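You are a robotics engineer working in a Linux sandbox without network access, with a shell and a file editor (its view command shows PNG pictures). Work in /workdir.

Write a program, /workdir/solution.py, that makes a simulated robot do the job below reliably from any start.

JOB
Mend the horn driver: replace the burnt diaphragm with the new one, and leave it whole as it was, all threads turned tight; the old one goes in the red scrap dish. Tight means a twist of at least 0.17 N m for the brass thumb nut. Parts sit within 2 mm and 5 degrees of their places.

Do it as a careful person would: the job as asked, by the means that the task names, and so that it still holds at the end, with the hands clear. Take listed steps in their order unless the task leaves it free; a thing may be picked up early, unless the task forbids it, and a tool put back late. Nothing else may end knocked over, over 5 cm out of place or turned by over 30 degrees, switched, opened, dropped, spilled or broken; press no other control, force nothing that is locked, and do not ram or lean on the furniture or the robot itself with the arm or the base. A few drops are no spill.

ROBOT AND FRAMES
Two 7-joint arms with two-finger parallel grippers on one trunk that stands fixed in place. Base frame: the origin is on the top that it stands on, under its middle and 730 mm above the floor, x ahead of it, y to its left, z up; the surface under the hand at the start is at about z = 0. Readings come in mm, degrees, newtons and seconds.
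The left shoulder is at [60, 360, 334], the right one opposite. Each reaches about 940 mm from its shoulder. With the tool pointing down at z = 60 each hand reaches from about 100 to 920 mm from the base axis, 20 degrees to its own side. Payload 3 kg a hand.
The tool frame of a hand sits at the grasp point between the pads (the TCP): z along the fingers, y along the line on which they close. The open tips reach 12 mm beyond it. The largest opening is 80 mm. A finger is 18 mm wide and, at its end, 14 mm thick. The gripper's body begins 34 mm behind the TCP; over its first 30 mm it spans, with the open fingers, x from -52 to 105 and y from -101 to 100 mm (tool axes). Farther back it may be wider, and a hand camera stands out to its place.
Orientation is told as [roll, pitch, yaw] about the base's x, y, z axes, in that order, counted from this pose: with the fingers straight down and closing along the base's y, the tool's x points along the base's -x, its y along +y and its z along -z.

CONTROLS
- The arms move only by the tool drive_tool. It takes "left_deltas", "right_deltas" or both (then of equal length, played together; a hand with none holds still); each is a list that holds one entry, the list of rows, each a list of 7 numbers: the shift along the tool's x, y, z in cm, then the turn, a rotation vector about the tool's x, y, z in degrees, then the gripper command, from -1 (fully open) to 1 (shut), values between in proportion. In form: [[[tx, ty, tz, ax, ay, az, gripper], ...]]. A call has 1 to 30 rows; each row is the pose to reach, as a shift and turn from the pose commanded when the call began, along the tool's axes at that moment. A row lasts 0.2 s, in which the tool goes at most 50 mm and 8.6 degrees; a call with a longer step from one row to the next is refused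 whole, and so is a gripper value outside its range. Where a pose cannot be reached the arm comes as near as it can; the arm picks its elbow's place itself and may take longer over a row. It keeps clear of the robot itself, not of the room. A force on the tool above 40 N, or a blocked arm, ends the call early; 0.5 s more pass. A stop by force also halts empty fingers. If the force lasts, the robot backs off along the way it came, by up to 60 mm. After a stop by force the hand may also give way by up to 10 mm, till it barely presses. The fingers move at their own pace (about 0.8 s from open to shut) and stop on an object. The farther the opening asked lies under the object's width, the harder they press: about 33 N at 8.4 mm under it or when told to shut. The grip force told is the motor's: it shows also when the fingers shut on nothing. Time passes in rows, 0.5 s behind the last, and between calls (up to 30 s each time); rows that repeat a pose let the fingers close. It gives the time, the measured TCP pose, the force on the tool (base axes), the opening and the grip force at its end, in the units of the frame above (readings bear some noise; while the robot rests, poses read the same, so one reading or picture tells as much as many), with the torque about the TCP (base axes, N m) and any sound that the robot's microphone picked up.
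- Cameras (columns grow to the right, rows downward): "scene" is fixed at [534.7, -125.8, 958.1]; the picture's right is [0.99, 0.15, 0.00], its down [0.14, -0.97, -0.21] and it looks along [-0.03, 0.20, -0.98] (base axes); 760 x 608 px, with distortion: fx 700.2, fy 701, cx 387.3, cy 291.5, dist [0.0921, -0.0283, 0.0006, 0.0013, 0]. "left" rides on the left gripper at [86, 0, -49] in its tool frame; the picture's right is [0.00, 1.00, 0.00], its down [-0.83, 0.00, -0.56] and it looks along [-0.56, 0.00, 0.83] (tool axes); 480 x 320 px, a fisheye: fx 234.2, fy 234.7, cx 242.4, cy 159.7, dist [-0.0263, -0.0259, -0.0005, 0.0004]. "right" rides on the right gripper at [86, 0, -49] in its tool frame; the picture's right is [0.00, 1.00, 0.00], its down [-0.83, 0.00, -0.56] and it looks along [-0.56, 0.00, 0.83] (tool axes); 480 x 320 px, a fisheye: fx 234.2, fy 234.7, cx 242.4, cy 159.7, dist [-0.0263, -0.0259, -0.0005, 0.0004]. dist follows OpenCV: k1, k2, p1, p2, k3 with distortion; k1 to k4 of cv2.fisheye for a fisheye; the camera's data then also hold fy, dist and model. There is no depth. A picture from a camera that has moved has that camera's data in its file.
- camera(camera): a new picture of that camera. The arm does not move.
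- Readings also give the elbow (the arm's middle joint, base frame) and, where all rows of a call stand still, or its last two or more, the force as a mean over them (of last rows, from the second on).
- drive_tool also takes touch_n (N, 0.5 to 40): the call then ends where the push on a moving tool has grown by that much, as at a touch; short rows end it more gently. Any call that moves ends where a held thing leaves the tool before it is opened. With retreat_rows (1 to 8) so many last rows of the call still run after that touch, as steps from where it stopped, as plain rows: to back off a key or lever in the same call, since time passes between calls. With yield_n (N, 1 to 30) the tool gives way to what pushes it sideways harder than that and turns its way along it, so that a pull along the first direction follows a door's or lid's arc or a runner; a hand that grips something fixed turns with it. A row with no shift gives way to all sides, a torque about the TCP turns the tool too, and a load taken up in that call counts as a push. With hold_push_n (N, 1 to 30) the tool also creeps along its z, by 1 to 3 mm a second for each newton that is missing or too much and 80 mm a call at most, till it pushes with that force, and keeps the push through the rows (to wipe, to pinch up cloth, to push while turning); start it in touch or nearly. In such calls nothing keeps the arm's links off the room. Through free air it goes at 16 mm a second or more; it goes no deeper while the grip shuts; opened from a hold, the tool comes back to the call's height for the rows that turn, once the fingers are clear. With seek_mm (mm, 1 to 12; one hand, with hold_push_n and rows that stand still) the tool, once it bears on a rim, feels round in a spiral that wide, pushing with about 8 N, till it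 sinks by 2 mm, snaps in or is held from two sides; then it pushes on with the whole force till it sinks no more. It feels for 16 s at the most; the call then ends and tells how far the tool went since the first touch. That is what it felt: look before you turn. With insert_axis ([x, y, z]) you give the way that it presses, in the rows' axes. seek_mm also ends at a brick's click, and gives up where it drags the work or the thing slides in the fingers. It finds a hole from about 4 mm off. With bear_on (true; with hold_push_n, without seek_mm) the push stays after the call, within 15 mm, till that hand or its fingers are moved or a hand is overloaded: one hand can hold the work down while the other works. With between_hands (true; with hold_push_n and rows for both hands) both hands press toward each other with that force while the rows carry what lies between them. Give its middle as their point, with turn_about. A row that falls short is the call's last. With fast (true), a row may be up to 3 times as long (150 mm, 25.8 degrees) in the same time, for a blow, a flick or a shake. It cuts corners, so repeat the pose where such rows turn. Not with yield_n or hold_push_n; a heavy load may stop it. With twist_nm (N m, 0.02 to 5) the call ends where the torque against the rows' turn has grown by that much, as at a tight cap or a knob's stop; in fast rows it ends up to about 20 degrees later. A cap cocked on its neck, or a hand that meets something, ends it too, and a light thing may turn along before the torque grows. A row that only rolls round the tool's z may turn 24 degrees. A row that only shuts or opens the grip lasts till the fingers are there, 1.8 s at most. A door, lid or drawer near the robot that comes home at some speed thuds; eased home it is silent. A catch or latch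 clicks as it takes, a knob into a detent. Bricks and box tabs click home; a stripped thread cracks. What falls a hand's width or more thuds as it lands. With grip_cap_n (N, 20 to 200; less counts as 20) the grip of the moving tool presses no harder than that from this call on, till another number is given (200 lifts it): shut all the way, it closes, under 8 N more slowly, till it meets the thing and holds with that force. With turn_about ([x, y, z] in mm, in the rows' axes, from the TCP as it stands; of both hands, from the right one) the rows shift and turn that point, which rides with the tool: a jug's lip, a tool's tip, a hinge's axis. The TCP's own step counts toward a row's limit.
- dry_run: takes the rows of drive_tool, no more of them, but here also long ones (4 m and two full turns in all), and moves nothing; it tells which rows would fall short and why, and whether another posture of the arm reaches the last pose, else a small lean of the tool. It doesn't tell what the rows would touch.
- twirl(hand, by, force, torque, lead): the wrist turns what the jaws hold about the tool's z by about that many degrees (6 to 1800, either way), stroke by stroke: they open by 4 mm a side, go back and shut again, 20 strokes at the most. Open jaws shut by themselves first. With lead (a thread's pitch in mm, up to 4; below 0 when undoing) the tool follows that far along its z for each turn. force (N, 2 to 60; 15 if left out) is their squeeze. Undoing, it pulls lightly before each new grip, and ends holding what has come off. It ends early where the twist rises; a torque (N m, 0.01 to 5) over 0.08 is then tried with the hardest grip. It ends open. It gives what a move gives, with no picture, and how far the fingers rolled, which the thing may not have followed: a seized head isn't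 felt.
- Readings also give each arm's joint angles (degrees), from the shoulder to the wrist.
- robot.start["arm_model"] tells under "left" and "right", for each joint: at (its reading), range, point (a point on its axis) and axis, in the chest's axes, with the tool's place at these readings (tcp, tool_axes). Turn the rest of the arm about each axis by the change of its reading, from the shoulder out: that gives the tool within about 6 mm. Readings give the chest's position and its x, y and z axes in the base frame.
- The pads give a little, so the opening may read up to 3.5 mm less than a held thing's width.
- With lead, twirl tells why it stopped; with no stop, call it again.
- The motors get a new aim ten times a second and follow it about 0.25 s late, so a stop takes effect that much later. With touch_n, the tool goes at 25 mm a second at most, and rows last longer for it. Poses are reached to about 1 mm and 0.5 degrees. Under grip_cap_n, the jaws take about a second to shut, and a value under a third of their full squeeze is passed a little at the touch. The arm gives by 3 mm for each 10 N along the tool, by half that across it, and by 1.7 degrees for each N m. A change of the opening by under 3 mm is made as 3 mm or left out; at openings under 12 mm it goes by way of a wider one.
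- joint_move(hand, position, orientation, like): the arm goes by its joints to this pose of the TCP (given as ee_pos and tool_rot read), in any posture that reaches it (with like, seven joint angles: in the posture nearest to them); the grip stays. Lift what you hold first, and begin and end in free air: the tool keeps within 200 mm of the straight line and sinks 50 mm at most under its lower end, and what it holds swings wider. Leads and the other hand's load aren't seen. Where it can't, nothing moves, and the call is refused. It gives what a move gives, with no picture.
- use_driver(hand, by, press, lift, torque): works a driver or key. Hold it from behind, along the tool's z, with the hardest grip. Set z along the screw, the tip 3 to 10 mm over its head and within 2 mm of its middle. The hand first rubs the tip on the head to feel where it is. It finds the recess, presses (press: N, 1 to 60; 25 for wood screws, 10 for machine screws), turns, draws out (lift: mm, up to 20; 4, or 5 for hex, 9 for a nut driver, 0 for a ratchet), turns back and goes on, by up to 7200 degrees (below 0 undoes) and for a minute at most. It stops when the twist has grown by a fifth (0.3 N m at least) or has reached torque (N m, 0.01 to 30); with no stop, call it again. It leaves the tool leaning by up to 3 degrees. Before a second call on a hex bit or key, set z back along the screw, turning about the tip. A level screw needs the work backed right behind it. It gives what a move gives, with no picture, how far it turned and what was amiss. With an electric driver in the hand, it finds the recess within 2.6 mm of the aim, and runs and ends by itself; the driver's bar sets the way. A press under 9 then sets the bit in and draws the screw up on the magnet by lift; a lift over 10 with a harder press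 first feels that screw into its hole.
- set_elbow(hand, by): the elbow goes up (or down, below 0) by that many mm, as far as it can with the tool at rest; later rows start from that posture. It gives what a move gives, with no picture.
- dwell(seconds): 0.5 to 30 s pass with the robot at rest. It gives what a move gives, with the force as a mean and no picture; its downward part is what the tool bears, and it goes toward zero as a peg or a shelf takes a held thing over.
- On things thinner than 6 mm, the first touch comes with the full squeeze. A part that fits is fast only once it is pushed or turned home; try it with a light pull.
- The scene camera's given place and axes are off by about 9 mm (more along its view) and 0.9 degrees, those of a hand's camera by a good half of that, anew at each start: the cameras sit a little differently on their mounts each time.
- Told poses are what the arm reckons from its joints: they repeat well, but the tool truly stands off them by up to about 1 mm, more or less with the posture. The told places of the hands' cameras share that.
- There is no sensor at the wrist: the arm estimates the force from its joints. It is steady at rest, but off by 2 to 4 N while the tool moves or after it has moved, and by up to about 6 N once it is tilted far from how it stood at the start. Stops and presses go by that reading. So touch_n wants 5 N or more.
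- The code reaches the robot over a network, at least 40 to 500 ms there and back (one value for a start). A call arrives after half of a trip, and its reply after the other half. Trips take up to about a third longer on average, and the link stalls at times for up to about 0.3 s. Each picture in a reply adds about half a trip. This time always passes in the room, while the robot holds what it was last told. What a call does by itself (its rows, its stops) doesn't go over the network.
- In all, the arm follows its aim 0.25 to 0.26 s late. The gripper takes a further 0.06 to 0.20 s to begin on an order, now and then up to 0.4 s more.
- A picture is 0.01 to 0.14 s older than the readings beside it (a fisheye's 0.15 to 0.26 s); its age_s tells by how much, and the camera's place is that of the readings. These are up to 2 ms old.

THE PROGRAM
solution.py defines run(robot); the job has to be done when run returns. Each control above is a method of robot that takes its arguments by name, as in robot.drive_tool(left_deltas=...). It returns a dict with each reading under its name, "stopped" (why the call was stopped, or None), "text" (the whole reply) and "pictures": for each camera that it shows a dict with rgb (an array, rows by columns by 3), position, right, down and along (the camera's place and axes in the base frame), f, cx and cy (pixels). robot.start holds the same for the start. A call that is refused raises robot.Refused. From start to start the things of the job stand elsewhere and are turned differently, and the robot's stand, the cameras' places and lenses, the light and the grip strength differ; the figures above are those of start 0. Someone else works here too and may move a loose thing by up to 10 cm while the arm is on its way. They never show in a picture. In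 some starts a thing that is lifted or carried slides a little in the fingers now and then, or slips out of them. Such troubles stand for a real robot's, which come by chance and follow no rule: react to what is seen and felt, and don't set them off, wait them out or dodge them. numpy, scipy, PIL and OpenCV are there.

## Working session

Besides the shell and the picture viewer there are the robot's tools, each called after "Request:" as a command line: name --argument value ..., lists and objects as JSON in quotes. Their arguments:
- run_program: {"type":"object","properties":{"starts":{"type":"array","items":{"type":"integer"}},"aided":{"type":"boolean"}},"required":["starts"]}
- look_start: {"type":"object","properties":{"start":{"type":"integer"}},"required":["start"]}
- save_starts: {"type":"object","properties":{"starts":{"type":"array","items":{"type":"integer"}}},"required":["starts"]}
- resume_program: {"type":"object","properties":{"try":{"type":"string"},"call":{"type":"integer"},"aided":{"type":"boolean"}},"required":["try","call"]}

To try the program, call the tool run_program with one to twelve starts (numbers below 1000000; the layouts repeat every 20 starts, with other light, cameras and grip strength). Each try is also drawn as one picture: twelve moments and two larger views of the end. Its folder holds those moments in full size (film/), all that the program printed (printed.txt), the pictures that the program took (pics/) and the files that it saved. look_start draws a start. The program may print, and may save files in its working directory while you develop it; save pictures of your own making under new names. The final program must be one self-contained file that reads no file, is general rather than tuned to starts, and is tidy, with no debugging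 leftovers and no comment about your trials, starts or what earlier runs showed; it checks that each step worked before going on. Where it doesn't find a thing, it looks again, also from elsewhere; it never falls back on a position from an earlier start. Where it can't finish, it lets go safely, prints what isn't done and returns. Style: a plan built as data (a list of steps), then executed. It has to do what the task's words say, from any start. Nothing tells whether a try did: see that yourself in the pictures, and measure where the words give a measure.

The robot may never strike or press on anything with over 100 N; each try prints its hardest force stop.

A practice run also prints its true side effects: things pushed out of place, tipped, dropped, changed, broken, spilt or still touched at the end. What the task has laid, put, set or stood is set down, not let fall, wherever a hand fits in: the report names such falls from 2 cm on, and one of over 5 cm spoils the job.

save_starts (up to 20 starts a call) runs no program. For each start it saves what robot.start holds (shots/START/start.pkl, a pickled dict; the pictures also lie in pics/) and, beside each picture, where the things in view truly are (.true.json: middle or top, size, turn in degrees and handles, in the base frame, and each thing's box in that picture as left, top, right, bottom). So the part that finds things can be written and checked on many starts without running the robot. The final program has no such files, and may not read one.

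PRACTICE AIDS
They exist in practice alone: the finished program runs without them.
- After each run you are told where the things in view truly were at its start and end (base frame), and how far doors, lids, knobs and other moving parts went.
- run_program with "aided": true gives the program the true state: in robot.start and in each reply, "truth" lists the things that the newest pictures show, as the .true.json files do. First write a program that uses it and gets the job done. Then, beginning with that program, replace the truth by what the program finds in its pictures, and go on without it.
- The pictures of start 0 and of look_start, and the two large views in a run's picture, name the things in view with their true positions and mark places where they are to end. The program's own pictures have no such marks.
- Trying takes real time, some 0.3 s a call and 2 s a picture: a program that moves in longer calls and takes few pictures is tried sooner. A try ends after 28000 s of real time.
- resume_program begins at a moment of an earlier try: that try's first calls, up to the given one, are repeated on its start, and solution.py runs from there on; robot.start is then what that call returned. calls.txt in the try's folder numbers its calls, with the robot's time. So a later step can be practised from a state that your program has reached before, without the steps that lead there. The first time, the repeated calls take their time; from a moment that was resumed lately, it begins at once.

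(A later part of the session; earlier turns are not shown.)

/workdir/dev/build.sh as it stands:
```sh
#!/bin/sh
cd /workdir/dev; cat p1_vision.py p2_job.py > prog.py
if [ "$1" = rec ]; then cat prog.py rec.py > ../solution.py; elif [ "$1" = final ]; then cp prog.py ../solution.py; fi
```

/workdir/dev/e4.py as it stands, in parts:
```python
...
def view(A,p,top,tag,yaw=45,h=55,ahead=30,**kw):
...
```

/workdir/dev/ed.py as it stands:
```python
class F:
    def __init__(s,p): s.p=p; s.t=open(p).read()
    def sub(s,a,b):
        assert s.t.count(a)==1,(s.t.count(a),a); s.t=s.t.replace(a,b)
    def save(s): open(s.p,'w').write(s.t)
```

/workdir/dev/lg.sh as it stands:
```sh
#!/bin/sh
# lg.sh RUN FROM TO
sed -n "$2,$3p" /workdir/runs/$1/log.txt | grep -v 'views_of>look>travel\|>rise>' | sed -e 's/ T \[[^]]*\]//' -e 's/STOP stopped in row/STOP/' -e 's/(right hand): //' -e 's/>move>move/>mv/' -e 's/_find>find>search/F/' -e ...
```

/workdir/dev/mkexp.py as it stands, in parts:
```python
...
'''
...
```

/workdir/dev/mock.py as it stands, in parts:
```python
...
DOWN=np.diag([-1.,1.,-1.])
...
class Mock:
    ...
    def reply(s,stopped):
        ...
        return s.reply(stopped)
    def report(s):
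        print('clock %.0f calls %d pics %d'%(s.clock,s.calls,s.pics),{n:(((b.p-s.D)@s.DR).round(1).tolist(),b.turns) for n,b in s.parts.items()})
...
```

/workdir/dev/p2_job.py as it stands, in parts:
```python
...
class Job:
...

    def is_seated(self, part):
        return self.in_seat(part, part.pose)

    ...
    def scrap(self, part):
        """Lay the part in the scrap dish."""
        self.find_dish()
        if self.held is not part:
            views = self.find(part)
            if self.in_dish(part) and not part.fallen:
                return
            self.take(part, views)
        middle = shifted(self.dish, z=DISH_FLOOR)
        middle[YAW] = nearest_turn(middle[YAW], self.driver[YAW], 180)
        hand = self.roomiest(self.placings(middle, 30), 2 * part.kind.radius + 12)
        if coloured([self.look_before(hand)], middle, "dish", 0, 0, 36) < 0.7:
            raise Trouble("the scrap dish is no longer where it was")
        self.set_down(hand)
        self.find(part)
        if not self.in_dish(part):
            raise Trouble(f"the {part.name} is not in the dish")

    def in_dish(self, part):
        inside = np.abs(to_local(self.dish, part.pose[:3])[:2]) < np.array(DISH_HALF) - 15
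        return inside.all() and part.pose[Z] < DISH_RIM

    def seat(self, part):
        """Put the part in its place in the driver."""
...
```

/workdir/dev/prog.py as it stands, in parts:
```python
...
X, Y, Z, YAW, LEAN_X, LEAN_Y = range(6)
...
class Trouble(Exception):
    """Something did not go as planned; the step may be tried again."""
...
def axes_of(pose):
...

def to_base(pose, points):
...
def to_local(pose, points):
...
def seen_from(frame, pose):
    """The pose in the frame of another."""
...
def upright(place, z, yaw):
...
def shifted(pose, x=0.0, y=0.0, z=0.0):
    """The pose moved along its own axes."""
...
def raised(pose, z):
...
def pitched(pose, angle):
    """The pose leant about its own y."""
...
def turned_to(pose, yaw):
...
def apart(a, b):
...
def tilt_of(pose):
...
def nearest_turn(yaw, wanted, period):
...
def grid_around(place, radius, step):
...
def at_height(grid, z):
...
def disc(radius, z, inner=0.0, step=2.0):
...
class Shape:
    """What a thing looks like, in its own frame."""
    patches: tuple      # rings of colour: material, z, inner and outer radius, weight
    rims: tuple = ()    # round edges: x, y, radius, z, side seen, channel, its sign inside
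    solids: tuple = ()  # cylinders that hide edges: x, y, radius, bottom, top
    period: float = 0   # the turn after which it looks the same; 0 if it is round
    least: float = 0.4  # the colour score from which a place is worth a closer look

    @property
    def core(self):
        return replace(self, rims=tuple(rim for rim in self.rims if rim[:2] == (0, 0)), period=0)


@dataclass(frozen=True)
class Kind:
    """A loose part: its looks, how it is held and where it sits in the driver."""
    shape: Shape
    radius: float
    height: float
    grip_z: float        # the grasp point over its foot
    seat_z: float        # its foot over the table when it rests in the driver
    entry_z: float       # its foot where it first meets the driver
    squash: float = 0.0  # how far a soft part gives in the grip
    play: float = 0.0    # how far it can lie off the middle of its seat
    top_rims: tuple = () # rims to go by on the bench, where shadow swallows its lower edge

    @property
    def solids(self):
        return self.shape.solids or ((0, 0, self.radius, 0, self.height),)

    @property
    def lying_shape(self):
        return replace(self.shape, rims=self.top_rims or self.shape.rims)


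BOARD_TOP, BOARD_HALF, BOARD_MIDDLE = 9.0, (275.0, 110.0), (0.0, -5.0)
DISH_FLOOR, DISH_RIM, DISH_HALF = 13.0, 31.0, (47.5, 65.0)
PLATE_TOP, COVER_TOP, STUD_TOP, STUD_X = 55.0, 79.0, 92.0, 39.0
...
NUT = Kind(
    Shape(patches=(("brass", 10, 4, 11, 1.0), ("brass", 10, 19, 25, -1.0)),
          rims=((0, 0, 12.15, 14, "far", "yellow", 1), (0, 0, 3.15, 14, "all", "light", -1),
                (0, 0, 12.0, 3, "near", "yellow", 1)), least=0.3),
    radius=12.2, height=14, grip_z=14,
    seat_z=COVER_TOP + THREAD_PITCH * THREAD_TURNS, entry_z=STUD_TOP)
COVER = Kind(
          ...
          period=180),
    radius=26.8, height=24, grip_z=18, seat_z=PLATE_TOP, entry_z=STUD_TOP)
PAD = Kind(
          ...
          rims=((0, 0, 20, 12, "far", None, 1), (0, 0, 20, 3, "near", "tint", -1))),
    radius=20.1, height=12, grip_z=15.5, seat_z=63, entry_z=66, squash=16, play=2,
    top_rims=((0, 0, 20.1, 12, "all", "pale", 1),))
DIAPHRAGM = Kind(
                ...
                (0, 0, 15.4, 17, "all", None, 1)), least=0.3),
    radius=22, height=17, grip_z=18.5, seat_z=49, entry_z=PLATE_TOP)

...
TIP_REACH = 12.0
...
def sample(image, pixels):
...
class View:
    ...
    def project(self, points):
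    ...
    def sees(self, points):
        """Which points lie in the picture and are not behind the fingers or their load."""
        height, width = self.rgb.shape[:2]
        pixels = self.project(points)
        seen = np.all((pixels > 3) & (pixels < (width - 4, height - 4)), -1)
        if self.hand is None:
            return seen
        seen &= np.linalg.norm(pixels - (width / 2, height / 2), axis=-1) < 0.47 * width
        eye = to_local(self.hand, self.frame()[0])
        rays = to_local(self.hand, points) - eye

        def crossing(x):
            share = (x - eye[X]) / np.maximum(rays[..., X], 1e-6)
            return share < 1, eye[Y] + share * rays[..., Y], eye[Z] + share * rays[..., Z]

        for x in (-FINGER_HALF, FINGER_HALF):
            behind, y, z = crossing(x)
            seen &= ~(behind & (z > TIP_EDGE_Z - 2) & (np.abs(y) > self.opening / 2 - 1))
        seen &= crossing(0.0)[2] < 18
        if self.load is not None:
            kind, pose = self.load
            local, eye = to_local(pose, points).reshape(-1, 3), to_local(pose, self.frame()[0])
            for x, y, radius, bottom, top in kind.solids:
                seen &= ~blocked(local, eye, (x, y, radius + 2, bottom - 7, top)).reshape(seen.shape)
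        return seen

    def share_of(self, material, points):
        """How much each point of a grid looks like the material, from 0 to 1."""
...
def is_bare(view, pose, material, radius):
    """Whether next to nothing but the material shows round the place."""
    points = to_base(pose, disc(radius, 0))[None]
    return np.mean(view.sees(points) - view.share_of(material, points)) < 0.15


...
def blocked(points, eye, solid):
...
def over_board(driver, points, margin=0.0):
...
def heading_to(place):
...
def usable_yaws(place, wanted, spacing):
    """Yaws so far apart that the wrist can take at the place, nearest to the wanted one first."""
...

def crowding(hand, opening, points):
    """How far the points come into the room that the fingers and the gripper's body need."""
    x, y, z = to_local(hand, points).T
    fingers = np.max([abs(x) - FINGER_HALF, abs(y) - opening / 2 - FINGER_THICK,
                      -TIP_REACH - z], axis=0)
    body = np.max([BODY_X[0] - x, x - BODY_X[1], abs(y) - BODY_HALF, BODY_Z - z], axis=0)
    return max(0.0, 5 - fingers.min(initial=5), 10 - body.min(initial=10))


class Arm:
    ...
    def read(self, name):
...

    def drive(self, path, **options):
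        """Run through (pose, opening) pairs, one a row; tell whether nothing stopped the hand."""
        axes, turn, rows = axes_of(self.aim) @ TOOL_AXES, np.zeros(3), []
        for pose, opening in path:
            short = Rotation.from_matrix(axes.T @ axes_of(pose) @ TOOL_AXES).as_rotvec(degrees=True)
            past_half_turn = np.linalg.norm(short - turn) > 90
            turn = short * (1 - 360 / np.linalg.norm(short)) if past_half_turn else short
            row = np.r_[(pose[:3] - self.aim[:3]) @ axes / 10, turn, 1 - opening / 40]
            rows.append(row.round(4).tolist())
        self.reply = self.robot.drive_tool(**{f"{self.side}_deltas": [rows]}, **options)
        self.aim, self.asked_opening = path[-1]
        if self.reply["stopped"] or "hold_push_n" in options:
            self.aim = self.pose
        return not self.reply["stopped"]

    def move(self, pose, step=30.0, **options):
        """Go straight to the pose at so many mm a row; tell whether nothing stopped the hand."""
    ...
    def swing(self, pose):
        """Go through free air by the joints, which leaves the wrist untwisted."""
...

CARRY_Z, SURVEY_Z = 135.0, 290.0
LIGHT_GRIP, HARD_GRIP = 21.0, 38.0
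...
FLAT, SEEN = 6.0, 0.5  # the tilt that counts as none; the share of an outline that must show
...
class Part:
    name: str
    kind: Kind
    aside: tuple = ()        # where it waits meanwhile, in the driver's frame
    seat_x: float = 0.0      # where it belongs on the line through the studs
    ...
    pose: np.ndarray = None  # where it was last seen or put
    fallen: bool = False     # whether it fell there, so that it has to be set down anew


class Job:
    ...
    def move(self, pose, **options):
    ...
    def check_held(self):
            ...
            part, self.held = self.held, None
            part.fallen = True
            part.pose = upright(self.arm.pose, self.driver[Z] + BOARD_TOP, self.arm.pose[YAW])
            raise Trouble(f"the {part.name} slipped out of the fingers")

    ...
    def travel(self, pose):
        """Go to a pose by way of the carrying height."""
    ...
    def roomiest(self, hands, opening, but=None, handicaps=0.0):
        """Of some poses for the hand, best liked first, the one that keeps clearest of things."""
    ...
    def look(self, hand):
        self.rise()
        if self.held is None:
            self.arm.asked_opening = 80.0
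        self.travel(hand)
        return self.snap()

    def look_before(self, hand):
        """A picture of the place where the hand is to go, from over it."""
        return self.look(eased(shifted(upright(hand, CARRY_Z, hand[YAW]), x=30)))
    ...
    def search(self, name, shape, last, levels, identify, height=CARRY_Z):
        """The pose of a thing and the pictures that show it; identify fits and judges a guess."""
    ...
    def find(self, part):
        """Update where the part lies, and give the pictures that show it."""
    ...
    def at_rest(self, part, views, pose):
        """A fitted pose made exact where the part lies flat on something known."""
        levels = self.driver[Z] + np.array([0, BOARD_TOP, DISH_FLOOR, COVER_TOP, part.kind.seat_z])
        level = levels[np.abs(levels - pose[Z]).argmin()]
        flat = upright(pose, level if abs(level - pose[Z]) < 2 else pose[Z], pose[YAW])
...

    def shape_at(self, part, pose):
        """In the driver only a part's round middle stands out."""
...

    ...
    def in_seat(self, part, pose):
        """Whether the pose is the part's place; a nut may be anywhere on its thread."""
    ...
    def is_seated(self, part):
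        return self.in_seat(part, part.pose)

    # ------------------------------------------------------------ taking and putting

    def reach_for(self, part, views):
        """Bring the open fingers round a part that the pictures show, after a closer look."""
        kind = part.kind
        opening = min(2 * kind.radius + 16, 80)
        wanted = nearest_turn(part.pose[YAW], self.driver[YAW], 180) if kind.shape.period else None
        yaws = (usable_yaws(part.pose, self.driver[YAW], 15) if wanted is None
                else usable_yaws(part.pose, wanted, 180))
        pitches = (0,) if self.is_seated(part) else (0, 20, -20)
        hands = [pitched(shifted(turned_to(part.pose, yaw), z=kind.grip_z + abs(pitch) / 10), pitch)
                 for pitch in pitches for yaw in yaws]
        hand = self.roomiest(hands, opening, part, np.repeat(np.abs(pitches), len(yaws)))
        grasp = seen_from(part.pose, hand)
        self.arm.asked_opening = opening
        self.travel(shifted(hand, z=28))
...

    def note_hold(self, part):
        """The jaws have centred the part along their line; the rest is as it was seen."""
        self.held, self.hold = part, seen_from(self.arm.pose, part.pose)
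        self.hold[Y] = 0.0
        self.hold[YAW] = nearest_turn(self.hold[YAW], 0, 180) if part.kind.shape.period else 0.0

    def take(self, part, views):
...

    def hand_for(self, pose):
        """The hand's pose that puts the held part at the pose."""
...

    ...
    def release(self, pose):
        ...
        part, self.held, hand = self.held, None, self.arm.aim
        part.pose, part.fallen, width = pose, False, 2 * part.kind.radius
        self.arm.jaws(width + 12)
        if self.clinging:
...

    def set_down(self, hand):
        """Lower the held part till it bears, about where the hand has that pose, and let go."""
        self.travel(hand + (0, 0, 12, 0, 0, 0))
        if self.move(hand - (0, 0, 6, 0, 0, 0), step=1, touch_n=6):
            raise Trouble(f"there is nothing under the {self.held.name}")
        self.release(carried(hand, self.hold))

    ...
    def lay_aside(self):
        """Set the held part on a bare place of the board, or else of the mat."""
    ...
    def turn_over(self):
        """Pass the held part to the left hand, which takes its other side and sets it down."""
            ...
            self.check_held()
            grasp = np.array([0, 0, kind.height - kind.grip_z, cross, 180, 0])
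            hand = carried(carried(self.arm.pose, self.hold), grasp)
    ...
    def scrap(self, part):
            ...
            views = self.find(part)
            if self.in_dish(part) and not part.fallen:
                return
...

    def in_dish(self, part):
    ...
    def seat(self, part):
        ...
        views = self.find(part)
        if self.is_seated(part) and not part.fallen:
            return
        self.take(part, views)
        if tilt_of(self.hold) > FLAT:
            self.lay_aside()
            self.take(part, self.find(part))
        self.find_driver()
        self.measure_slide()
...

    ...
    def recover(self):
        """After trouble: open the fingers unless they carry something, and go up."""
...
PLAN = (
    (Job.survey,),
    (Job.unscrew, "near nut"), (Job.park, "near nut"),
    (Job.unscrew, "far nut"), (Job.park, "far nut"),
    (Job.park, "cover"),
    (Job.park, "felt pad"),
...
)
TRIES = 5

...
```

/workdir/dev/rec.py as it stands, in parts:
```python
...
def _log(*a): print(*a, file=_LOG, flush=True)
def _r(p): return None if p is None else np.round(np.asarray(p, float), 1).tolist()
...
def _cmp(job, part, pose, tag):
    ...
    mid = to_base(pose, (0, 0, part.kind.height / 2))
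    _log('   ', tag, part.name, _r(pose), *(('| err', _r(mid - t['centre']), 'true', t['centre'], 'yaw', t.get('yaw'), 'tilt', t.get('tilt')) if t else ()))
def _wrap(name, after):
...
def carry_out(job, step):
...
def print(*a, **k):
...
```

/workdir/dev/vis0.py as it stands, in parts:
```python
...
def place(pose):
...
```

```bash
cd /workdir/dev; python - <<'E'
import re,glob,numpy as np
for f in sorted(glob.glob('../runs/013_*/log.txt')):
    J=[];
    for l in open(f):
        m=re.search(r' j \[([-\d, ]+)\]',l)
        if m and 'survey' not in l:
            j=eval('['+m.group(1)+']'); J.append(j)
    J=np.array(J); print(f[8:19],J.min(0),J.max(0),(np.abs(J[:,1])>70).sum())
E
./lg.sh 013_start58 240 276 230; grep -o ' j \[.*\]' ../runs/013_start58/log.txt | sed -n '228,262p' | tr -d '\n'
```

```text
013_start56 [  -2   77 -166] [ 65 166  98] 301
013_start57 [   4   68 -162] [ 94 162  64] 182
013_start58 [   4   69 -172] [ 73 162  42] 175
013_start59 [  -3   68 -160] [ 67 166  99] 301
013_start60 [  -3   66 -161] [ 66 166  98] 294
013_start61 [  -5   68 -160] [ 66 166  97] 290
013_start62 [  -4   67 -161] [ 66 166  98] 316
013_start63 [ -11   86 -160] [ 66 166  95] 304
013_start64 [  -4   68 -160] [ 66 166  97] 368
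013_start65 [  -8   68 -163] [ 64 166  96] 358
013_start66 [  -7   67 -161] [147 165  98] 466
013_start70 [  -6   76 -161] [ 65 166  97] 293
207 t 453.4 seat>take>mv 4 {t15} [350.5, -104.0, 33.6] [0.1, -0.2, 45.2] F [1.8, -0.7, -1.5] op 27.9 19.2 j [16, 154, 20]  
!!!!! seat felt pad: the felt pad slipped out of the fingers
210 t 458.4 recover>jaws 1  [366.2, -53.1, 134.7] [0.0, 0.3, 97.1] F [-2.2, 1.1, -0.6] op 29.2 0.0 j [37, 150, -48]  
212 PIC 44 seat>F>views_of>look>snap
214 PIC 45 seat>F>views_of>look>snap
    FOUND s=0.90 c=1.00 felt pad [362.7, -67.8, 9.6, 97.2, 0.0, 0.0]
215 t 467.7 seat>take>reach_for>travel>mv 6  [357.7, -76.2, 135.3] [0.2, -20.0, 60.1] F [0.3, 0.7, 0.0] op 56.6 0.0 j [40, 159, -71]  
216 t 471.9 seat>take>reach_for>travel>mv 18 {t10} [358.3, -75.9, 53.7] [0.2, -20.0, 60.1] F [2.2, 0.2, -1.1] op 56.6 0.1 j [11, 141, -138]  
217 PIC 46 seat>take>reach_for>snap
218 t 474.1 seat>take>reach_for>mv 7 {t8} [361.7, -69.3, 33.2] [0.2, -20.0, 60.1] F [1.8, 1.2, -0.5] op 56.6 0.1 j [5, 138, -142]  
219 t 475.7 seat>take>reach_for>mv 5 {t6} [363.0, -67.6, 27.0] [0.2, -20.0, 60.1] F [0.2, -0.5, -0.3] op 56.6 0.1 j [4, 137, -143]  
    REACHED felt pad [362.7, -67.8, 9.6, 97.2, 0.0, 0.0]
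220 t 477.7 seat>take>jaws 1 {g21.0} [363.1, -67.6, 27.3] [0.2, -20.0, 60.1] F [0.0, -0.5, -0.1] op 28.9 16.9 j [4, 137, -143]  
221 t 479.1 seat>take>mv 4 {t15} [362.8, -67.9, 35.5] [0.2, -20.0, 60.1] F [-0.2, 0.5, -2.4] op 27.7 20.7 j [6, 138, -141]  
223 t 483.2 seat>lay_aside>look_before>look>travel>mv 6  [369.9, -77.2, 134.3] [0.9, -5.9, 49.4] F [0.3, 1.1, -1.0] op 27.7 20.2 j [28, 123, -172]  
!!!!! seat felt pad: the hand did not get where it was sent
224 t 484.0 seat>lay_aside>look_before>look>travel>mv 3  [370.0, -77.0, 133.2] [0.9, -5.9, 49.4] F [0.4, 1.5, -0.9] op 27.7 20.2 j [28, 123, -171]  
!!!!! seat felt pad: the hand did not get where it was sent
226 t 485.8 seat>lay_aside>look_before>look>travel>mv 3  [369.8, -78.3, 133.5] [0.9, -5.9, 48.9] F [0.4, 2.0, -1.9] op 27.7 19.9 j [28, 123, -171]  
!!!!! seat felt pad: the hand did not get where it was sent
228 t 487.6 seat>lay_aside>look_before>look>travel>mv 3  [369.0, -79.0, 133.8] [0.9, -5.9, 48.9] F [0.9, 2.3, -1.5] op 27.7 20.0 j [28, 123, -171]  
!!!!! seat felt pad: the hand did not get where it was sent
230 t 489.4 let_go>lay_aside>look_before>look>travel>mv 3  [369.2, -79.7, 134.4] [0.8, -5.9, 48.4] F [1.1, 2.0, -2.3] op 27.7 20.4 j [28, 123, -170]  
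231 t 494.0 let_go>move 20 {t6} [371.4, -76.1, 94.6] [0.9, -5.9, 48.4] F [0.3, 0.6, -0.7] op 27.7 20.4 j [32, 123, -160]  
232 t 498.6 let_go>move 20 {t6} [373.7, -73.0, 55.2] [0.9, -5.9, 48.4] F [-0.4, 0.4, 0.4] op 27.7 20.2 j [28, 123, -154]  
233 t 502.1 let_go>move 20 {t6} [374.8, -70.8, 29.9] [0.9, -5.9, 48.4] F [-1.5, 1.1, 0.2] op 27.7 20.4 j [26, 122, -151] STOP 15 touch
234 t 503.6 let_go>jaws 1  [374.8, -70.8, 30.0] [0.7, -5.6, 48.5] F [-0.9, 0.3, -0.1] op 80.1 0.0 j [26, 121, -151]  
235 t 506.1 let_go>move 9  [374.7, -71.2, 133.2] [0.6, -6.2, 48.5] F [0.1, -0.2, -0.3] op 80.1 0.1 j [26, 121, -171]  
!!!!! Not done: seat felt pad, centre felt pad, seat cover, seat near nut, tighten near nut, seat far nut, tighten far nut, inspect burnt diaphragm
```

```bash
cd /workdir/dev; cp p1_vision.py p1_v016.bak; cp p2_job.py p2_v016.bak; python - <<'E'
from ed import F
v=F('p1_vision.py')
v.sub('''    grip_z: float        # the grasp point over its foot
    seat_z: float        # its foot over the table when it rests in the driver
    entry_z: float       # its foot where it first meets the driver
    squash: float = 0.0  # how far a soft part gives in the grip
    play: float = 0.0    # how far it can lie off the middle of its seat
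    top_rims: tuple = () # rims to go by on the bench, where shadow swallows its lower edge
''','''    grip_z: float          # the grasp point over its foot
    seat_z: float          # its foot over the table when it rests in the driver
    entry_z: float         # its foot where it first meets the driver
    boss: float = 0.0      # how far the middle of its underside stands out
    squash: float = 0.0    # how far a soft part gives in the grip
    play: float = 0.0      # how far it can lie off the middle of its seat
    top_rims: tuple = ()   # rims to go by on the bench, where shadow swallows its lower edge
    underside: tuple = ()  # two rings (radius, z); how much lighter the first is when upside down
''')
v.sub('''    radius=12.2, height=14, grip_z=14,
''','''    radius=12.2, height=14, grip_z=14, boss=3,
''')
v.sub('''    radius=26.8, height=24, grip_z=18, seat_z=PLATE_TOP, entry_z=STUD_TOP)''',
'''    radius=26.8, height=24, grip_z=18, seat_z=PLATE_TOP, entry_z=STUD_TOP,
    underside=((25, 24), (20, 24), 0.35))''')
v.sub('''entry_z=66, squash=16, play=2,
    top_rims=((0, 0, 20.1, 12, "all", "pale", 1),))''','''entry_z=66, boss=3, squash=16, play=2,
    top_rims=((0, 0, 20.1, 12, "all", "pale", 1),), underside=((11, 15), (17, 12), 0.04))''')
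v.sub('seat_z=49, entry_z=PLATE_TOP)','seat_z=49, entry_z=PLATE_TOP, boss=6)')
v.sub('''    """Whether next to nothing but the material shows round the place."""
    points = to_base(pose, disc(radius, 0))[None]
    return np.mean(view.sees(points) - view.share_of(material, points)) < 0.15
''','''    """Whether no blot of another colour shows on the material round the place."""
    grid = grid_around((0, 0), radius, 2.0)
    points = to_base(pose, at_height(grid, 0))
    other = view.sees(points) & (view.share_of(material, points) < 0.1)
    other &= np.linalg.norm(grid, axis=-1) <= radius
    return cv2.blur(other.astype(np.float32), (5, 5)).max() < 0.7


def lighter(views, pose, ring, other):
    """How much lighter one ring (radius, z) on a thing looks than another, as a log."""
    angles = np.linspace(0, 2 * np.pi, 36, endpoint=False)
    points = to_base(pose, [at_height(radius * np.c_[np.cos(angles), np.sin(angles)], z)
                            for radius, z in (ring, other)])
    lights = [sample(view.channels["light"], view.project(points)) for view in views]
    return np.mean([np.median(first - second) for first, second in lights])
''')
v.sub('''            for x, y, radius, bottom, top in kind.solids:
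                seen &= ~blocked(local, eye, (x, y, radius + 2, bottom - 7, top)).reshape(seen.shape)
''','''            for x, y, radius, bottom, top in kind.solids:
                hidden = blocked(local, eye, (x, y, radius + 2, bottom - 7, top))
                seen &= ~hidden.reshape(seen.shape)
''')
v.save()

j=F('p2_job.py')
j.sub('''def crowding(hand''','''def alike(hand, other):
    """Whether two poses of the hand put the fingers in much the same places."""
    turn = axes_of(hand).T @ axes_of(other)
    return apart(hand, other) < 10 and abs(turn[Y, Y]) > 0.9 and turn[Z, Z] > 0.98


def crowding(hand''')
j.sub('''    def drive(self, path''','''    @property
    def twisted(self):
        """Whether the wrist has flipped over, so that its joints are near their ends."""
        return abs(self.read("joint angles")[4]) > 100

    def drive(self, path''')
j.sub('CARRY_Z, SURVEY_Z = 135.0, 290.0','CARRY_Z, SURVEY_Z, SWING_Z = 135.0, 290.0, 350.0')
j.sub('''    fallen: bool = False     # whether it fell there, so that it has to be set down anew
''','''    dropped: bool = False    # whether it has ever fallen
    upturned: bool = False   # whether it lies upside down; the pose is then that of its rim
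    astray: bool = False     # whether it fell or is held askew, and has to be set down anew
    tried: tuple = ()        # the grasps tried since it was last set down
''')
j.sub("            part.fallen = True\n","            part.dropped = part.astray = True\n")
j.sub('''        if self.held is None:
            self.arm.asked_opening = 80.0
        self.travel(hand)
''','''        if self.held is None:
            self.arm.asked_opening = 80.0
        if self.arm.twisted:
            self.move(raised(self.arm.aim, SWING_Z))
            self.arm.swing(upright(self.arm.aim, SWING_Z, heading_to(self.arm.aim)))
        self.travel(hand)
''')
j.sub('''        """A fitted pose made exact where the part lies flat on something known."""
        levels = self.driver[Z] + np.array([0, BOARD_TOP, DISH_FLOOR, COVER_TOP, part.kind.seat_z])
''','''        """A fitted pose made exact where the part lies flat, either way up, on something known."""
        part.upturned = part.dropped and self.shows_underside(part.kind, views, pose)
        levels = self.driver[Z] + np.array([0, BOARD_TOP, DISH_FLOOR, COVER_TOP, part.kind.seat_z])
        levels -= part.upturned * part.kind.boss
''')
j.sub('''    def shape_at(self''','''    def shows_underside(self, kind, views, pose):
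        """Upside down a part is shaded otherwise, or its rim sits lower by its boss."""
        if kind.underside:
            ring, other, least = kind.underside
            return lighter(views, pose, ring, other) > least
        ground = (COVER_TOP if kind is NUT and pose[Z] > PLATE_TOP
                  else BOARD_TOP if over_board(self.driver, pose[:3]) else 0)
        return abs(pose[Z] + kind.boss - self.driver[Z] - ground) < kind.boss / 2

    def shape_at(self''')
j.sub("        return self.in_seat(part, part.pose)\n","        return self.in_seat(part, part.pose) and not part.upturned\n")
j.sub('''    def reach_for(self, part, views):
        """Bring the open fingers round a part that the pictures show, after a closer look."""
        kind = part.kind
        opening = min(2 * kind.radius + 16, 80)
        wanted = nearest_turn(part.pose[YAW], self.driver[YAW], 180) if kind.shape.period else None
        yaws = (usable_yaws(part.pose, self.driver[YAW], 15) if wanted is None
                else usable_yaws(part.pose, wanted, 180))
        pitches = (0,) if self.is_seated(part) else (0, 20, -20)
        hands = [pitched(shifted(turned_to(part.pose, yaw), z=kind.grip_z + abs(pitch) / 10), pitch)
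                 for pitch in pitches for yaw in yaws]
        hand = self.roomiest(hands, opening, part, np.repeat(np.abs(pitches), len(yaws)))
        grasp = seen_from(part.pose, hand)
''','''    def grasps(self, part):
        """Poses of the hand round the part, each with a handicap: square to it, pitched, upright."""
        kind, pose = part.kind, part.pose
        z = max(kind.grip_z, kind.boss + TIP_REACH + 2) if part.upturned else kind.grip_z
        if kind.shape.period:
            yaws = usable_yaws(pose, nearest_turn(pose[YAW], self.driver[YAW], 180), 180)
        else:
            yaws = usable_yaws(pose, self.driver[YAW], 15)
        grasps = [(pitched(shifted(turned_to(pose, yaw), z=z + abs(pitch) / 10), pitch), abs(pitch))
                  for pitch in ((0,) if self.is_seated(part) else (0, 20, -20)) for yaw in yaws]
        if tilt_of(pose) > FLAT:
            middle = to_base(pose, (0, 0, (kind.boss + kind.height) / 2))
            level = to_base(pose, (0, 0, z))[Z] - 0.75 * kind.radius * np.radians(tilt_of(pose))
            grasps += [(upright(middle, level, yaw), 40) for yaw in yaws]
        return [(hand, handicap + 50 * sum(alike(hand, old) for old in part.tried))
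                for hand, handicap in grasps]

    def reach_for(self, part, views):
        """Bring the open fingers round a part that the pictures show, after a closer look."""
        opening = min(2 * part.kind.radius + 16, 80)
        hands, handicaps = zip(*self.grasps(part))
        hand = self.roomiest(hands, opening, part, handicaps)
        part.tried += (hand,)
        grasp = seen_from(part.pose, hand)
''')
j.sub('''        """The jaws have centred the part along their line; the rest is as it was seen."""
        self.held, self.hold = part, seen_from(self.arm.pose, part.pose)
        self.hold[Y] = 0.0
''','''        """The jaws have centred and squared the part along their line; the rest is as seen."""
        self.held, self.hold = part, seen_from(self.arm.pose, part.pose)
        part.astray |= tilt_of(self.hold) > FLAT
        self.hold[Y] = self.hold[LEAN_X] = 0.0
''')
j.sub('''    def hand_for(self''','''    def take_squarely(self, part, views):
        """Take the part straight and the right way up, setting it down in between if need be."""
        self.take(part, views)
        if part.astray:
            self.lay_aside()
            self.take(part, self.find(part))
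        if part.upturned:
            self.turn_over()
            self.take(part, self.find(part))
        if part.upturned:
            raise Trouble(f"the {part.name} is still upside down")

    def hand_for(self''')
j.sub('''        part.pose, part.fallen, width = pose, False, 2 * part.kind.radius
''','''        part.pose, part.astray, part.tried, width = pose, False, (), 2 * part.kind.radius
''')
j.sub('''        self.travel(hand + (0, 0, 12, 0, 0, 0))
        if self.move(hand - (0, 0, 6, 0, 0, 0), step=1, touch_n=6):
            raise Trouble(f"there is nothing under the {self.held.name}")
''','''        self.travel(hand + (0, 0, 17, 0, 0, 0))
        if self.move(hand - (0, 0, 20, 0, 0, 0), step=1, touch_n=6):
            raise Trouble(f"there is nothing under the {self.held.name}")
        early = self.arm.pose[Z] - hand[Z]
        if early > 8:
            self.hold[Z] -= early
            raise Trouble(f"the {self.held.name} has slid down or bears on something")
''')
j.sub("grasp = np.array([0, 0, kind.height - kind.grip_z, cross, 180, 0])","grasp = np.array([0, 0, kind.boss + kind.height - kind.grip_z, cross, 180, 0])")
j.sub("            if self.in_dish(part) and not part.fallen:","            if self.in_dish(part) and not part.astray:")
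j.sub('''        if self.is_seated(part) and not part.fallen:
            return
        self.take(part, views)
        if tilt_of(self.hold) > FLAT:
            self.lay_aside()
            self.take(part, self.find(part))
''','''        if self.is_seated(part) and not part.astray:
            return
        self.take_squarely(part, views)
''')
j.sub("TRIES = 5","TRIES = 6")
j.save()
E
./build.sh; grep -n fallen prog.py; awk 'length>100{print FILENAME": "FNR": "length}' prog.py; python -c "import prog"
```

```text
758:    dropped: bool = False    # whether it has ever fallen
prog.py: 985: 101
```

```bash
cd /workdir/dev; python - <<'E'
from ed import F
j=F('p2_job.py')
j.sub('"""Poses of the hand round the part, each with a handicap: square to it, pitched, upright."""','"""Poses of the hand round the part, with handicaps: square to it, pitched, upright."""')
j.sub('''        ground = (COVER_TOP if kind is NUT and pose[Z] > PLATE_TOP
                  else BOARD_TOP if over_board(self.driver, pose[:3]) else 0)
        return abs(pose[Z] + kind.boss - self.driver[Z] - ground) < kind.boss / 2
''','''        ground = (COVER_TOP if pose[Z] > PLATE_TOP else DISH_FLOOR if self.in_dish(pose)
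                  else BOARD_TOP if over_board(self.driver, pose[:3]) else 0)
        return abs(pose[Z] + kind.boss - self.driver[Z] - ground) < kind.boss / 2
''')
j.sub("if self.in_dish(part) and not part.astray","if self.in_dish(part.pose) and not part.astray")
j.sub("if not self.in_dish(part):","if not self.in_dish(part.pose):")
j.sub('''    def in_dish(self, part):
        inside = np.abs(to_local(self.dish, part.pose[:3])[:2]) < np.array(DISH_HALF) - 15
        return inside.all() and part.pose[Z] < DISH_RIM

''','')
j.sub('''    def is_seated(self''','''    def in_dish(self, pose):
        return (self.dish is not None and pose[Z] < DISH_RIM
                and np.all(np.abs(to_local(self.dish, pose[:3])[:2]) < np.array(DISH_HALF) - 15))

    def is_seated(self''')
j.save()
m=F('mock.py')
m.sub("    def report(s):","""    def joint_move(s,hand,position,orientation,like):
        s.p[hand]=np.array(position); s.R[hand]=Rot.from_euler('xyz',orientation,degrees=True).as_matrix()@DOWN; return s.reply(None)
    def report(s):""")
m.save()
E
./build.sh; (timeout 550 python mock.py c > /tmp/mc.txt 2>&1 &) ; timeout 550 python mock.py b; sleep 20; cat /tmp/mc.txt
```

```text
   EVENT slide new
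   EVENT slide n0
The horn driver is mended.
clock 807 calls 283 pics 93 {'n0': ([-39.0, -0.0, 79.0], 6.06), 'n1': ([39.0, 0.0, 79.0], 6.06), 'cover': ([0.0, 0.0, 55.0], None), 'pad': ([0.0, 0.0, 63.0], None), 'burnt': ([155.4, 48.8, 13.0], None), 'new': ([0.0, 0.0, 49.0], None)}
real 87.12213635444641
```

```bash
cd /workdir/dev; sleep 60; cat /tmp/mc.txt; cat > x3.py <<'E'
def scenario(job):
    for name in ('new diaphragm','felt pad','cover','near nut'):
        part=job.parts[name]; _log('===== invert',name)
        try:
            job.take(part,job.find(part))
            if part.astray: job.lay_aside(); job.take(part,job.find(part))
            job.turn_over()
        except (Trouble,job.robot.Refused) as e:
            print(name,e); job.recover()
        part.dropped=part.astray=True
        k=[i for i,s in enumerate(PLAN) if s[0].__name__=='seat' and s[1]==name][0]
        if not carry_out(job,PLAN[k]): return
    for step in PLAN[k+1:k+2]:
        if not carry_out(job,step): return
E
python - <<'E'
from ed import F
r=F('rec.py')
r.sub("_log('   ', tag, part.name, _r(pose),","_log('   ', tag, part.name, 'UPTURNED' if part.upturned else '', _r(pose),")
r.save()
E
python mkexp.py 013_start61 32 x3.py
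```

```text
   EVENT drop n0 [-169. -116.    0.]
park near nut: the near nut slipped out of the fingers
   EVENT shove pad [-157. -108.    9.]
   EVENT shove dish [197.  59.   0.]
scrap burnt diaphragm: the scrap dish is no longer where it was
   EVENT drop new [  66. -101.    9.]
seat new diaphragm: the new diaphragm slipped out of the fingers
   EVENT drop cover [-53.  17.   9.]
seat cover: the cover slipped out of the fingers
The horn driver is mended.
clock 997 calls 359 pics 118 {'n0': ([-39.0, -0.0, 79.0], 6.06), 'n1': ([39.0, 0.0, 79.0], 6.06), 'cover': ([0.0, 0.0, 55.0], None), 'pad': ([0.0, 0.0, 63.0], None), 'burnt': ([197.8, 59.2, 13.0], None), 'new': ([0.0, 0.0, 49.0], None)}
real 112.83293604850769
call of snap 160
```

Request:
resume_program --try "013_start61" --call 158 --aided true

```text
start 61: the program ran to its end; ended at 1764 s after 612 calls; force stops 0; side effects: none; picture: runs/017_start61/film.png
truly, at the start (base frame, mm): new diaphragm middle [605.0, -13.0, 9.0], turned 69.0 degrees; driver cover middle [417.0, 7.0, 67.0], turned 45.0 degrees; brass thumb nut middle [390.0, -21.0, 86.0], turned 45.0 degrees; brass thumb nut middle [445.0, 35.0, 86.0], turned 45.0 degrees; red scrap dish top [575.0, 158.0, 13.0], turned 45.0 degrees; red scrap dish middle [575.0, 158.0, 20.0], turned 45.0 degrees; horn driver leaflet middle [272.0, 269.0, 133.0], turned 52.0 degrees; horn driver magnet middle [417.0, 7.0, 51.0], turned 45.0 degrees; driver repair board middle [421.0, 3.0, 8.0], turned 45.0 degrees; orange cloth middle [492.0, 518.0, 19.0], its own corners [[582.0, 475.0, 1.0], [563.0, 558.0, 1.0], [448.0, 513.0, 23.0], [507.0, 464.0, 1.0]], 22% lying open
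truly, at the end (base frame, mm): new diaphragm middle [419.0, 5.0, 58.0], turned 99.0 degrees; felt pad middle [419.0, 4.0, 69.0], turned 56.0 degrees; driver cover middle [419.0, 5.0, 67.0], turned 44.0 degrees; brass thumb nut middle [391.0, -22.0, 86.0], turned -20.0 degrees; brass thumb nut middle [406.0, -140.0, 16.0], turned -60.0 degrees; burnt diaphragm middle [577.0, 156.0, 22.0], turned 45.0 degrees; red scrap dish top [576.0, 156.0, 13.0], turned 45.0 degrees; horn driver magnet middle [419.0, 5.0, 51.0], turned 44.0 degrees; driver repair board middle [422.0, 2.0, 8.0], turned 45.0 degrees; red scrap dish middle [576.0, 156.0, 20.0], turned 45.0 degrees; horn driver leaflet middle [272.0, 269.0, 133.0], turned 52.0 degrees; orange cloth middle [492.0, 518.0, 19.0], its own corners [[582.0, 475.0, 1.0], [563.0, 558.0, 1.0], [448.0, 513.0, 23.0], [507.0, 464.0, 1.0]], 22% lying open
seat near nut: the left hand did not get where it was sent
seat near nut: the near nut slipped out of the fingers
```

```bash
cd /workdir/dev; grep -n '=====\|!!!!!\|FOUND\|HOLD\|SOUND' ../runs/017_start61/log.txt | cut -c1-200
```

```text
1:===== invert new diaphragm
8:    FOUND s=0.83 c=0.96 new diaphragm  [605.3, -13.0, -0.2, 44.9, 0.0, 0.0] | err [0.3, 0.0, -0.7] true [605.0, -13.0, 9.0] yaw 69.0 tilt 0
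42:===== seat new diaphragm real 274
48:    FOUND s=0.83 c=0.69 new diaphragm UPTURNED [537.4, -114.0, -6.2, 44.9, 0.0, 0.0]
73:    FOUND s=0.84 c=0.70 new diaphragm UPTURNED [538.7, -113.8, -6.2, 44.9, 0.0, 0.0] | err [-0.3, 0.2, -6.7] true [539.0, -114.0, 9.0] yaw -55.0 tilt 180
111:    FOUND s=0.88 c=0.96 new diaphragm  [538.0, -116.0, -0.2, 44.9, 0.0, 0.0] | err [0.0, -0.0, -0.7] true [538.0, -116.0, 9.0] yaw 145.0 tilt 0
127:    HOLD [-0.1, 0.0, -18.2, 0.0, 0.0, 0.1]
142:    FOUND s=0.89 c=0.96 new diaphragm  [418.1, 4.9, 48.8, 44.9, 0.0, 0.0] | err [0.1, -0.1, -0.7] true [418.0, 5.0, 58.0] yaw 99.0 tilt 0
143:===== invert felt pad
148:    FOUND s=0.92 c=1.00 felt pad  [353.1, -103.0, 8.8, 44.8, 0.0, 0.0] | err [0.1, -1.0, -0.2] true [353.0, -102.0, 15.0] yaw 45.0 tilt 0
182:===== seat felt pad real 1169
188:    FOUND s=0.94 c=1.00 felt pad UPTURNED [312.3, -138.2, 5.8, 44.9, 0.0, 0.0] | err [0.3, -1.2, -3.2] true [312.0, -137.0, 15.0] yaw 45.0 tilt 180
214:    FOUND s=0.94 c=1.00 felt pad UPTURNED [352.5, -105.4, 5.8, 44.9, 0.0, 0.0] | err [0.5, -0.4, -3.2] true [352.0, -105.0, 15.0] yaw 37.0 tilt 180
252:    FOUND s=0.94 c=1.00 felt pad  [310.9, -137.8, 8.8, 44.9, 0.0, 0.0] | err [0.9, -0.8, -0.2] true [310.0, -137.0, 15.0] yaw 56.0 tilt 0
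270:    HOLD [0.7, 0.0, -15.8, 0.0, 0.0, 0.2]
286:    FOUND s=0.96 c=1.00 felt pad  [418.2, 3.9, 62.8, 44.9, 0.0, 0.0] | err [0.2, -1.1, -0.2] true [418.0, 5.0, 69.0] yaw 56.0 tilt 0
287:===== invert cover
292:    FOUND s=0.97 c=1.00 cover  [288.2, -54.6, 8.8, 44.9, 0.0, 0.0] | err [0.2, -0.6, -0.2] true [288.0, -54.0, 21.0] yaw 45.0 tilt 0
324:===== seat cover real 2077
330:    FOUND s=0.90 c=1.00 cover UPTURNED [311.2, -138.1, 8.8, 44.3, 0.0, 0.0] | err [0.2, -1.1, -0.2] true [311.0, -137.0, 21.0] yaw 45.0 tilt 180
355:    FOUND s=0.87 c=1.00 cover UPTURNED [287.9, -55.2, 8.8, 44.8, 0.0, 0.0] | err [-0.1, -0.2, -0.2] true [288.0, -55.0, 21.0] yaw 45.0 tilt 180
393:    FOUND s=0.97 c=1.00 cover  [311.2, -138.7, 8.8, 44.4, 0.0, 0.0] | err [0.2, -0.7, -0.2] true [311.0, -138.0, 21.0] yaw 45.0 tilt 0
411:    HOLD [0.3, 0.0, -18.1, 0.0, 0.0, 0.0]
426:    FOUND s=0.91 c=1.00 cover  [418.0, 4.0, 54.8, 44.9, 0.0, 0.0] | err [0.0, -1.0, -0.2] true [418.0, 5.0, 67.0] yaw 45.0 tilt 0
427:===== invert near nut
432:    FOUND s=0.92 c=1.00 near nut  [371.5, -167.2, 8.8, 44.9, 0.0, 0.0] | err [-0.5, -0.2, -0.2] true [372.0, -167.0, 16.0] yaw -62.0 tilt 0
465:===== seat near nut real 3023
471:    FOUND s=0.94 c=0.97 near nut UPTURNED [310.9, -137.5, 5.8, 44.9, 0.0, 0.0] | err [-0.1, -0.5, -3.2] true [311.0, -137.0, 16.0] yaw 151.0 tilt 180
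495:    FOUND s=0.90 c=1.00 near nut UPTURNED [370.6, -168.6, 5.8, 44.9, 0.0, 0.0] | err [-0.4, -0.6, -3.2] true [371.0, -168.0, 16.0] yaw 150.0 tilt 180
523:!!!!! seat near nut: the left hand did not get where it was sent
530:    FOUND s=0.92 c=0.97 near nut UPTURNED [334.8, -173.0, 5.8, 44.9, 0.0, 0.0] | err [-0.2, -1.0, -3.2] true [335.0, -172.0, 16.0] yaw 51.0 tilt 180
542:!!!!! seat near nut: the near nut slipped out of the fingers
549:    FOUND s=0.96 c=0.97 near nut UPTURNED [335.3, -173.6, 5.8, 45.0, 0.0, 0.0] | err [0.3, -0.6, -3.2] true [335.0, -173.0, 16.0] yaw 54.0 tilt 180
575:    FOUND s=0.88 c=0.99 near nut UPTURNED [370.5, -168.6, 5.8, 44.9, 0.0, 0.0] | err [0.5, -0.6, -3.2] true [370.0, -168.0, 16.0] yaw 84.0 tilt 180
614:    FOUND s=0.92 c=1.00 near nut  [312.2, -139.2, 8.8, 44.9, 0.0, 0.0] | err [0.2, -0.2, -0.2] true [312.0, -139.0, 16.0] yaw 1.0 tilt 0
630:    HOLD [0.0, 0.0, -13.5, 0.0, 0.0, -0.1]
644:    FOUND s=0.98 c=0.99 near nut  [390.2, -22.9, 84.8, 44.8, 0.0, 0.0] | err [0.2, 0.1, -0.2] true [390.0, -23.0, 92.0] yaw 0.0 tilt 0
645:===== tighten near nut real 4192
650:    FOUND s=0.98 c=0.99 near nut  [390.2, -22.9, 84.8, 44.7, 0.0, 0.0] | err [0.2, 0.1, -0.2] true [390.0, -23.0, 92.0] yaw 0.0 tilt 0
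681:    FOUND s=0.94 c=0.99 near nut  [390.8, -22.4, 78.8, 44.2, 0.0, 0.0] | err [-0.2, -0.4, -0.2] true [391.0, -22.0, 86.0] yaw -20.0 tilt 0
```

```bash
cd /workdir/dev; sed -n 503,543p ../runs/017_start61/log.txt | sed -e 's/ T \[[^]]*\]//' -e 's/seat>take_squarely>//' -e 's/; the commanded pose.*//' | cut -c1-230
```

```text
452 t 1383.7 take>move>move 4 {'touch_n': 15} [370.2, -168.7, 31.0] [0.0, 0.0, 44.7] F [-2.0, -1.8, 1.1] op 23.7 19.7 j [159, -19, 5, 1]  
453 t 1386.0 take>rise>move>move 8  [370.2, -168.7, 135.3] [0.0, 0.0, 44.7] F [-1.8, -0.2, 1.6] op 23.7 20.5 j [163, 6, 24, -18]  
454 t 1387.5 turn_over>bare_places>look_before>look>travel>move>move 4  [331.9, -115.3, 134.3] [0.0, 0.0, 44.7] F [-2.5, -1.0, 0.7] op 23.7 20.0 j [162, 8, 24, -8]  
455 PIC 72 turn_over>bare_places>look_before>look>snap
456 t 1390.8 turn_over>travel>move>move 11  [558.9, -66.5, 300.3] [-0.1, 0.0, 0.1] F [-2.3, 0.9, 1.6] op 23.7 20.5 j [114, -3, 59, 33]  
457 t 1393.7 turn_over>swing joint_move right [559.2, -66.3, 300.4] [90.2, 45.0, 0.0] op 23.7 j [-52.6, 32.9, 69.7, 128.8, 82.0, 57.7, -7.9] None
458 t 1397.1 turn_over>move 14  [560.9, 97.4, 419.3] [-0.1, 0.3, -0.1] F [-0.8, 1.7, -0.3] op 40.8 0.2 j [105, 0, 75, 28]  
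459 t 1400.9 turn_over>swing joint_move left [559.8, 97.6, 300.8] [-89.8, -45.0, -0.3] op 40.8 j [-49.2, 23.8, 60.3, 129.6, 84.1, 68.4, -97.4] None
460 t 1402.6 turn_over>move 5  [559.2, -18.1, 299.7] [-89.7, -45.0, -0.5] F [0.3, 1.0, 1.4] op 40.8 0.2 j [123, 92, 55, -100]  
461 t 1405.9 turn_over>move 13 {'touch_n': 12} [558.9, -52.4, 299.9] [-89.7, -45.0, -0.4] F [2.1, 0.1, 3.8] op 40.8 0.0 j [120, 93, 51, -101]  
462 t 1407.6 turn_over>jaws 1 {'grip_cap_n': 21.0} [559.8, -52.7, 299.7] [-89.7, -45.0, -0.5] F [2.0, -1.1, 2.8] op 24.0 20.2 j [120, 93, 51, -101]  
463 t 1408.7 turn_over>jaws 1  [559.0, -66.1, 300.1] [90.2, 45.0, 0.0] F [-0.6, -0.7, -2.8] op 40.8 0.1 j [129, 82, 58, -8]  
464 t 1411.6 turn_over>move>move 11  [558.9, -216.5, 299.9] [90.3, 45.1, 0.1] F [-1.1, -0.3, -1.4] op 40.8 0.1 j [131, 69, 74, -4]  
465 t 1414.3 turn_over>swing joint_move right [479.9, -480.6, 300.5] [-0.1, 0.1, 0.1] op 40.8 j [-20.7, -16.9, 4.5, 141.9, 1.5, 55.1, -17.3] None
466 t 1417.3 turn_over>swing joint_move left [343.1, -123.4, 209.1] [-16.5, -15.4, -53.2] op 9.9 j [16.9, 9.4, 41.7, 134.8, 23.5, 23.5, -18.5] stopped (left hand): the held thing left the tool
467 t 1418.8 turn_over>jaws 1  [343.6, -122.8, 208.9] [-16.4, -15.4, -53.3] F [0.2, 1.2, 1.3] op 40.2 0.0 j [135, 24, 24, -19]  
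468 t 1420.9 turn_over>move 7  [346.6, -108.2, 246.3] [-16.5, -15.5, -53.2] F [0.5, 0.7, -0.8] op 40.2 0.0 j [135, 29, 30, -22]  
469 t 1423.0 turn_over>rest_left>move 7  [346.1, -107.5, 420.2] [-16.4, -15.6, -53.1] F [0.8, -0.4, -1.3] op 40.2 0.2 j [122, 30, 57, -18]  
470 t 1427.8 turn_over>rest_left>move 20  [510.0, 453.5, 419.9] [-1.1, 0.2, -2.6] F [0.4, 1.2, -0.4] op 40.2 0.1 j [125, 3, 74, -17]  
471 t 1428.9 turn_over>rest_left>move 2  [518.6, 481.3, 419.6] [-0.2, -0.2, 0.1] F [-0.8, 0.4, -0.7] op 40.2 0.0 j [123, 2, 73, -16]  
!!!!! seat near nut: the left hand did not get where it was sent
472 t 1430.0 recover>jaws 1  [480.1, -480.2, 300.1] [-0.1, 0.1, 0.0] F [-1.4, -0.1, 2.3] op 52.8 0.1 j [142, 2, 55, -17]  
473 t 1434.7 seat>_find>find>search>views_of>look>travel>move>move 20  [300.8, -160.1, 149.8] [6.1, -1.3, 150.0] F [-2.1, -0.6, 2.1] op 79.8 0.2 j [167, 3, 35, -112]  
474 t 1435.9 seat>_find>find>search>views_of>look>travel>move>move 3  [283.0, -128.4, 134.5] [5.8, -3.2, 164.7] F [-0.7, -0.7, 2.6] op 79.8 0.0 j [166, 4, 32, -121]  
475 PIC 73 seat>_find>find>search>views_of>look>snap
476 t 1440.4 seat>_find>find>search>views_of>look>travel>move>move 17  [333.0, -115.1, 134.7] [0.3, 0.2, 44.8] F [-2.0, -1.1, 0.8] op 79.8 0.0 j [162, 7, 25, -8]  
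477 PIC 74 seat>_find>find>search>views_of>look>snap
    FOUND s=0.92 c=0.97 near nut UPTURNED [334.8, -173.0, 5.8, 44.9, 0.0, 0.0] | err [-0.2, -1.0, -3.2] true [335.0, -172.0, 16.0] yaw 51.0 tilt 180
478 t 1442.6 take>reach_for>travel>move>move 3  [335.1, -172.7, 135.0] [0.2, -0.1, 45.1] F [-1.5, -0.1, 3.2] op 55.8 0.0 j [168, 9, 24, -17]  
479 t 1446.9 take>reach_for>travel>move>move 18 {'touch_n': 10} [335.2, -172.1, 50.3] [0.2, -0.1, 45.1] F [-1.8, -0.6, 2.0] op 40.8 0.1 j [166, -18, 5, 2]  
480 PIC 75 take>reach_for>snap
481 t 1449.3 take>reach_for>move>move 7 {'touch_n': 8} [335.4, -172.8, 28.7] [0.2, -0.1, 45.1] F [-2.3, -0.5, 2.4] op 40.8 0.0 j [164, -23, 1, 6]  
482 t 1451.2 take>reach_for>move>move 6 {'touch_n': 6} [335.0, -172.6, 22.9] [0.2, -0.1, 45.1] F [-1.7, -0.3, 2.9] op 40.8 0.1 j [164, -24, 0, 7]  
483 t 1452.3 take>reach_for>settle>move 2  [335.0, -172.6, 22.9] [0.2, -0.1, 45.1] F [-1.6, -0.3, 2.8] op 40.8 0.1 j [164, -24, 0, 7]  
484 t 1453.4 take>reach_for>settle>move 2  [334.6, -173.0, 22.9] [0.2, -0.1, 45.1] F [-2.2, -0.2, 2.6] op 40.8 0.0 j [164, -24, 0, 7]  
    REACHED near nut UPTURNED [334.7, -172.9, 5.8, 44.9, 0.0, 0.0] | err [-0.3, -0.9, -3.2] true [335.0, -172.0, 16.0] yaw 51.0 tilt 180
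485 t 1455.1 take>jaws 1 {'grip_cap_n': 21.0} [334.5, -173.1, 22.6] [0.2, -0.1, 45.1] F [-2.2, -0.2, 2.8] op 24.3 19.5 j [164, -24, 0, 7]  
486 t 1456.6 take>move>move 4 {'touch_n': 15} [334.5, -172.8, 30.3] [0.2, -0.1, 45.1] F [-2.3, -1.0, 2.0] op 24.3 19.8 j [164, -23, 1, 6]  
487 t 1458.4 take>rise>move>move 8  [334.4, -173.2, 77.3] [0.0, 0.1, 45.0] F [-1.9, -0.3, 2.3] op 0.0 12.1 j [168, -5, 11, -7] STOP stopped in row 4 (right hand): the held thing left the tool
!!!!! seat near nut: the near nut slipped out of the fingers
488 t 1459.4 recover>jaws 1  [334.5, -173.2, 77.3] [0.0, 0.1, 45.0] F [-1.9, -0.3, 2.2] op 12.0 0.1 j [168, -5, 11, -7]  
```

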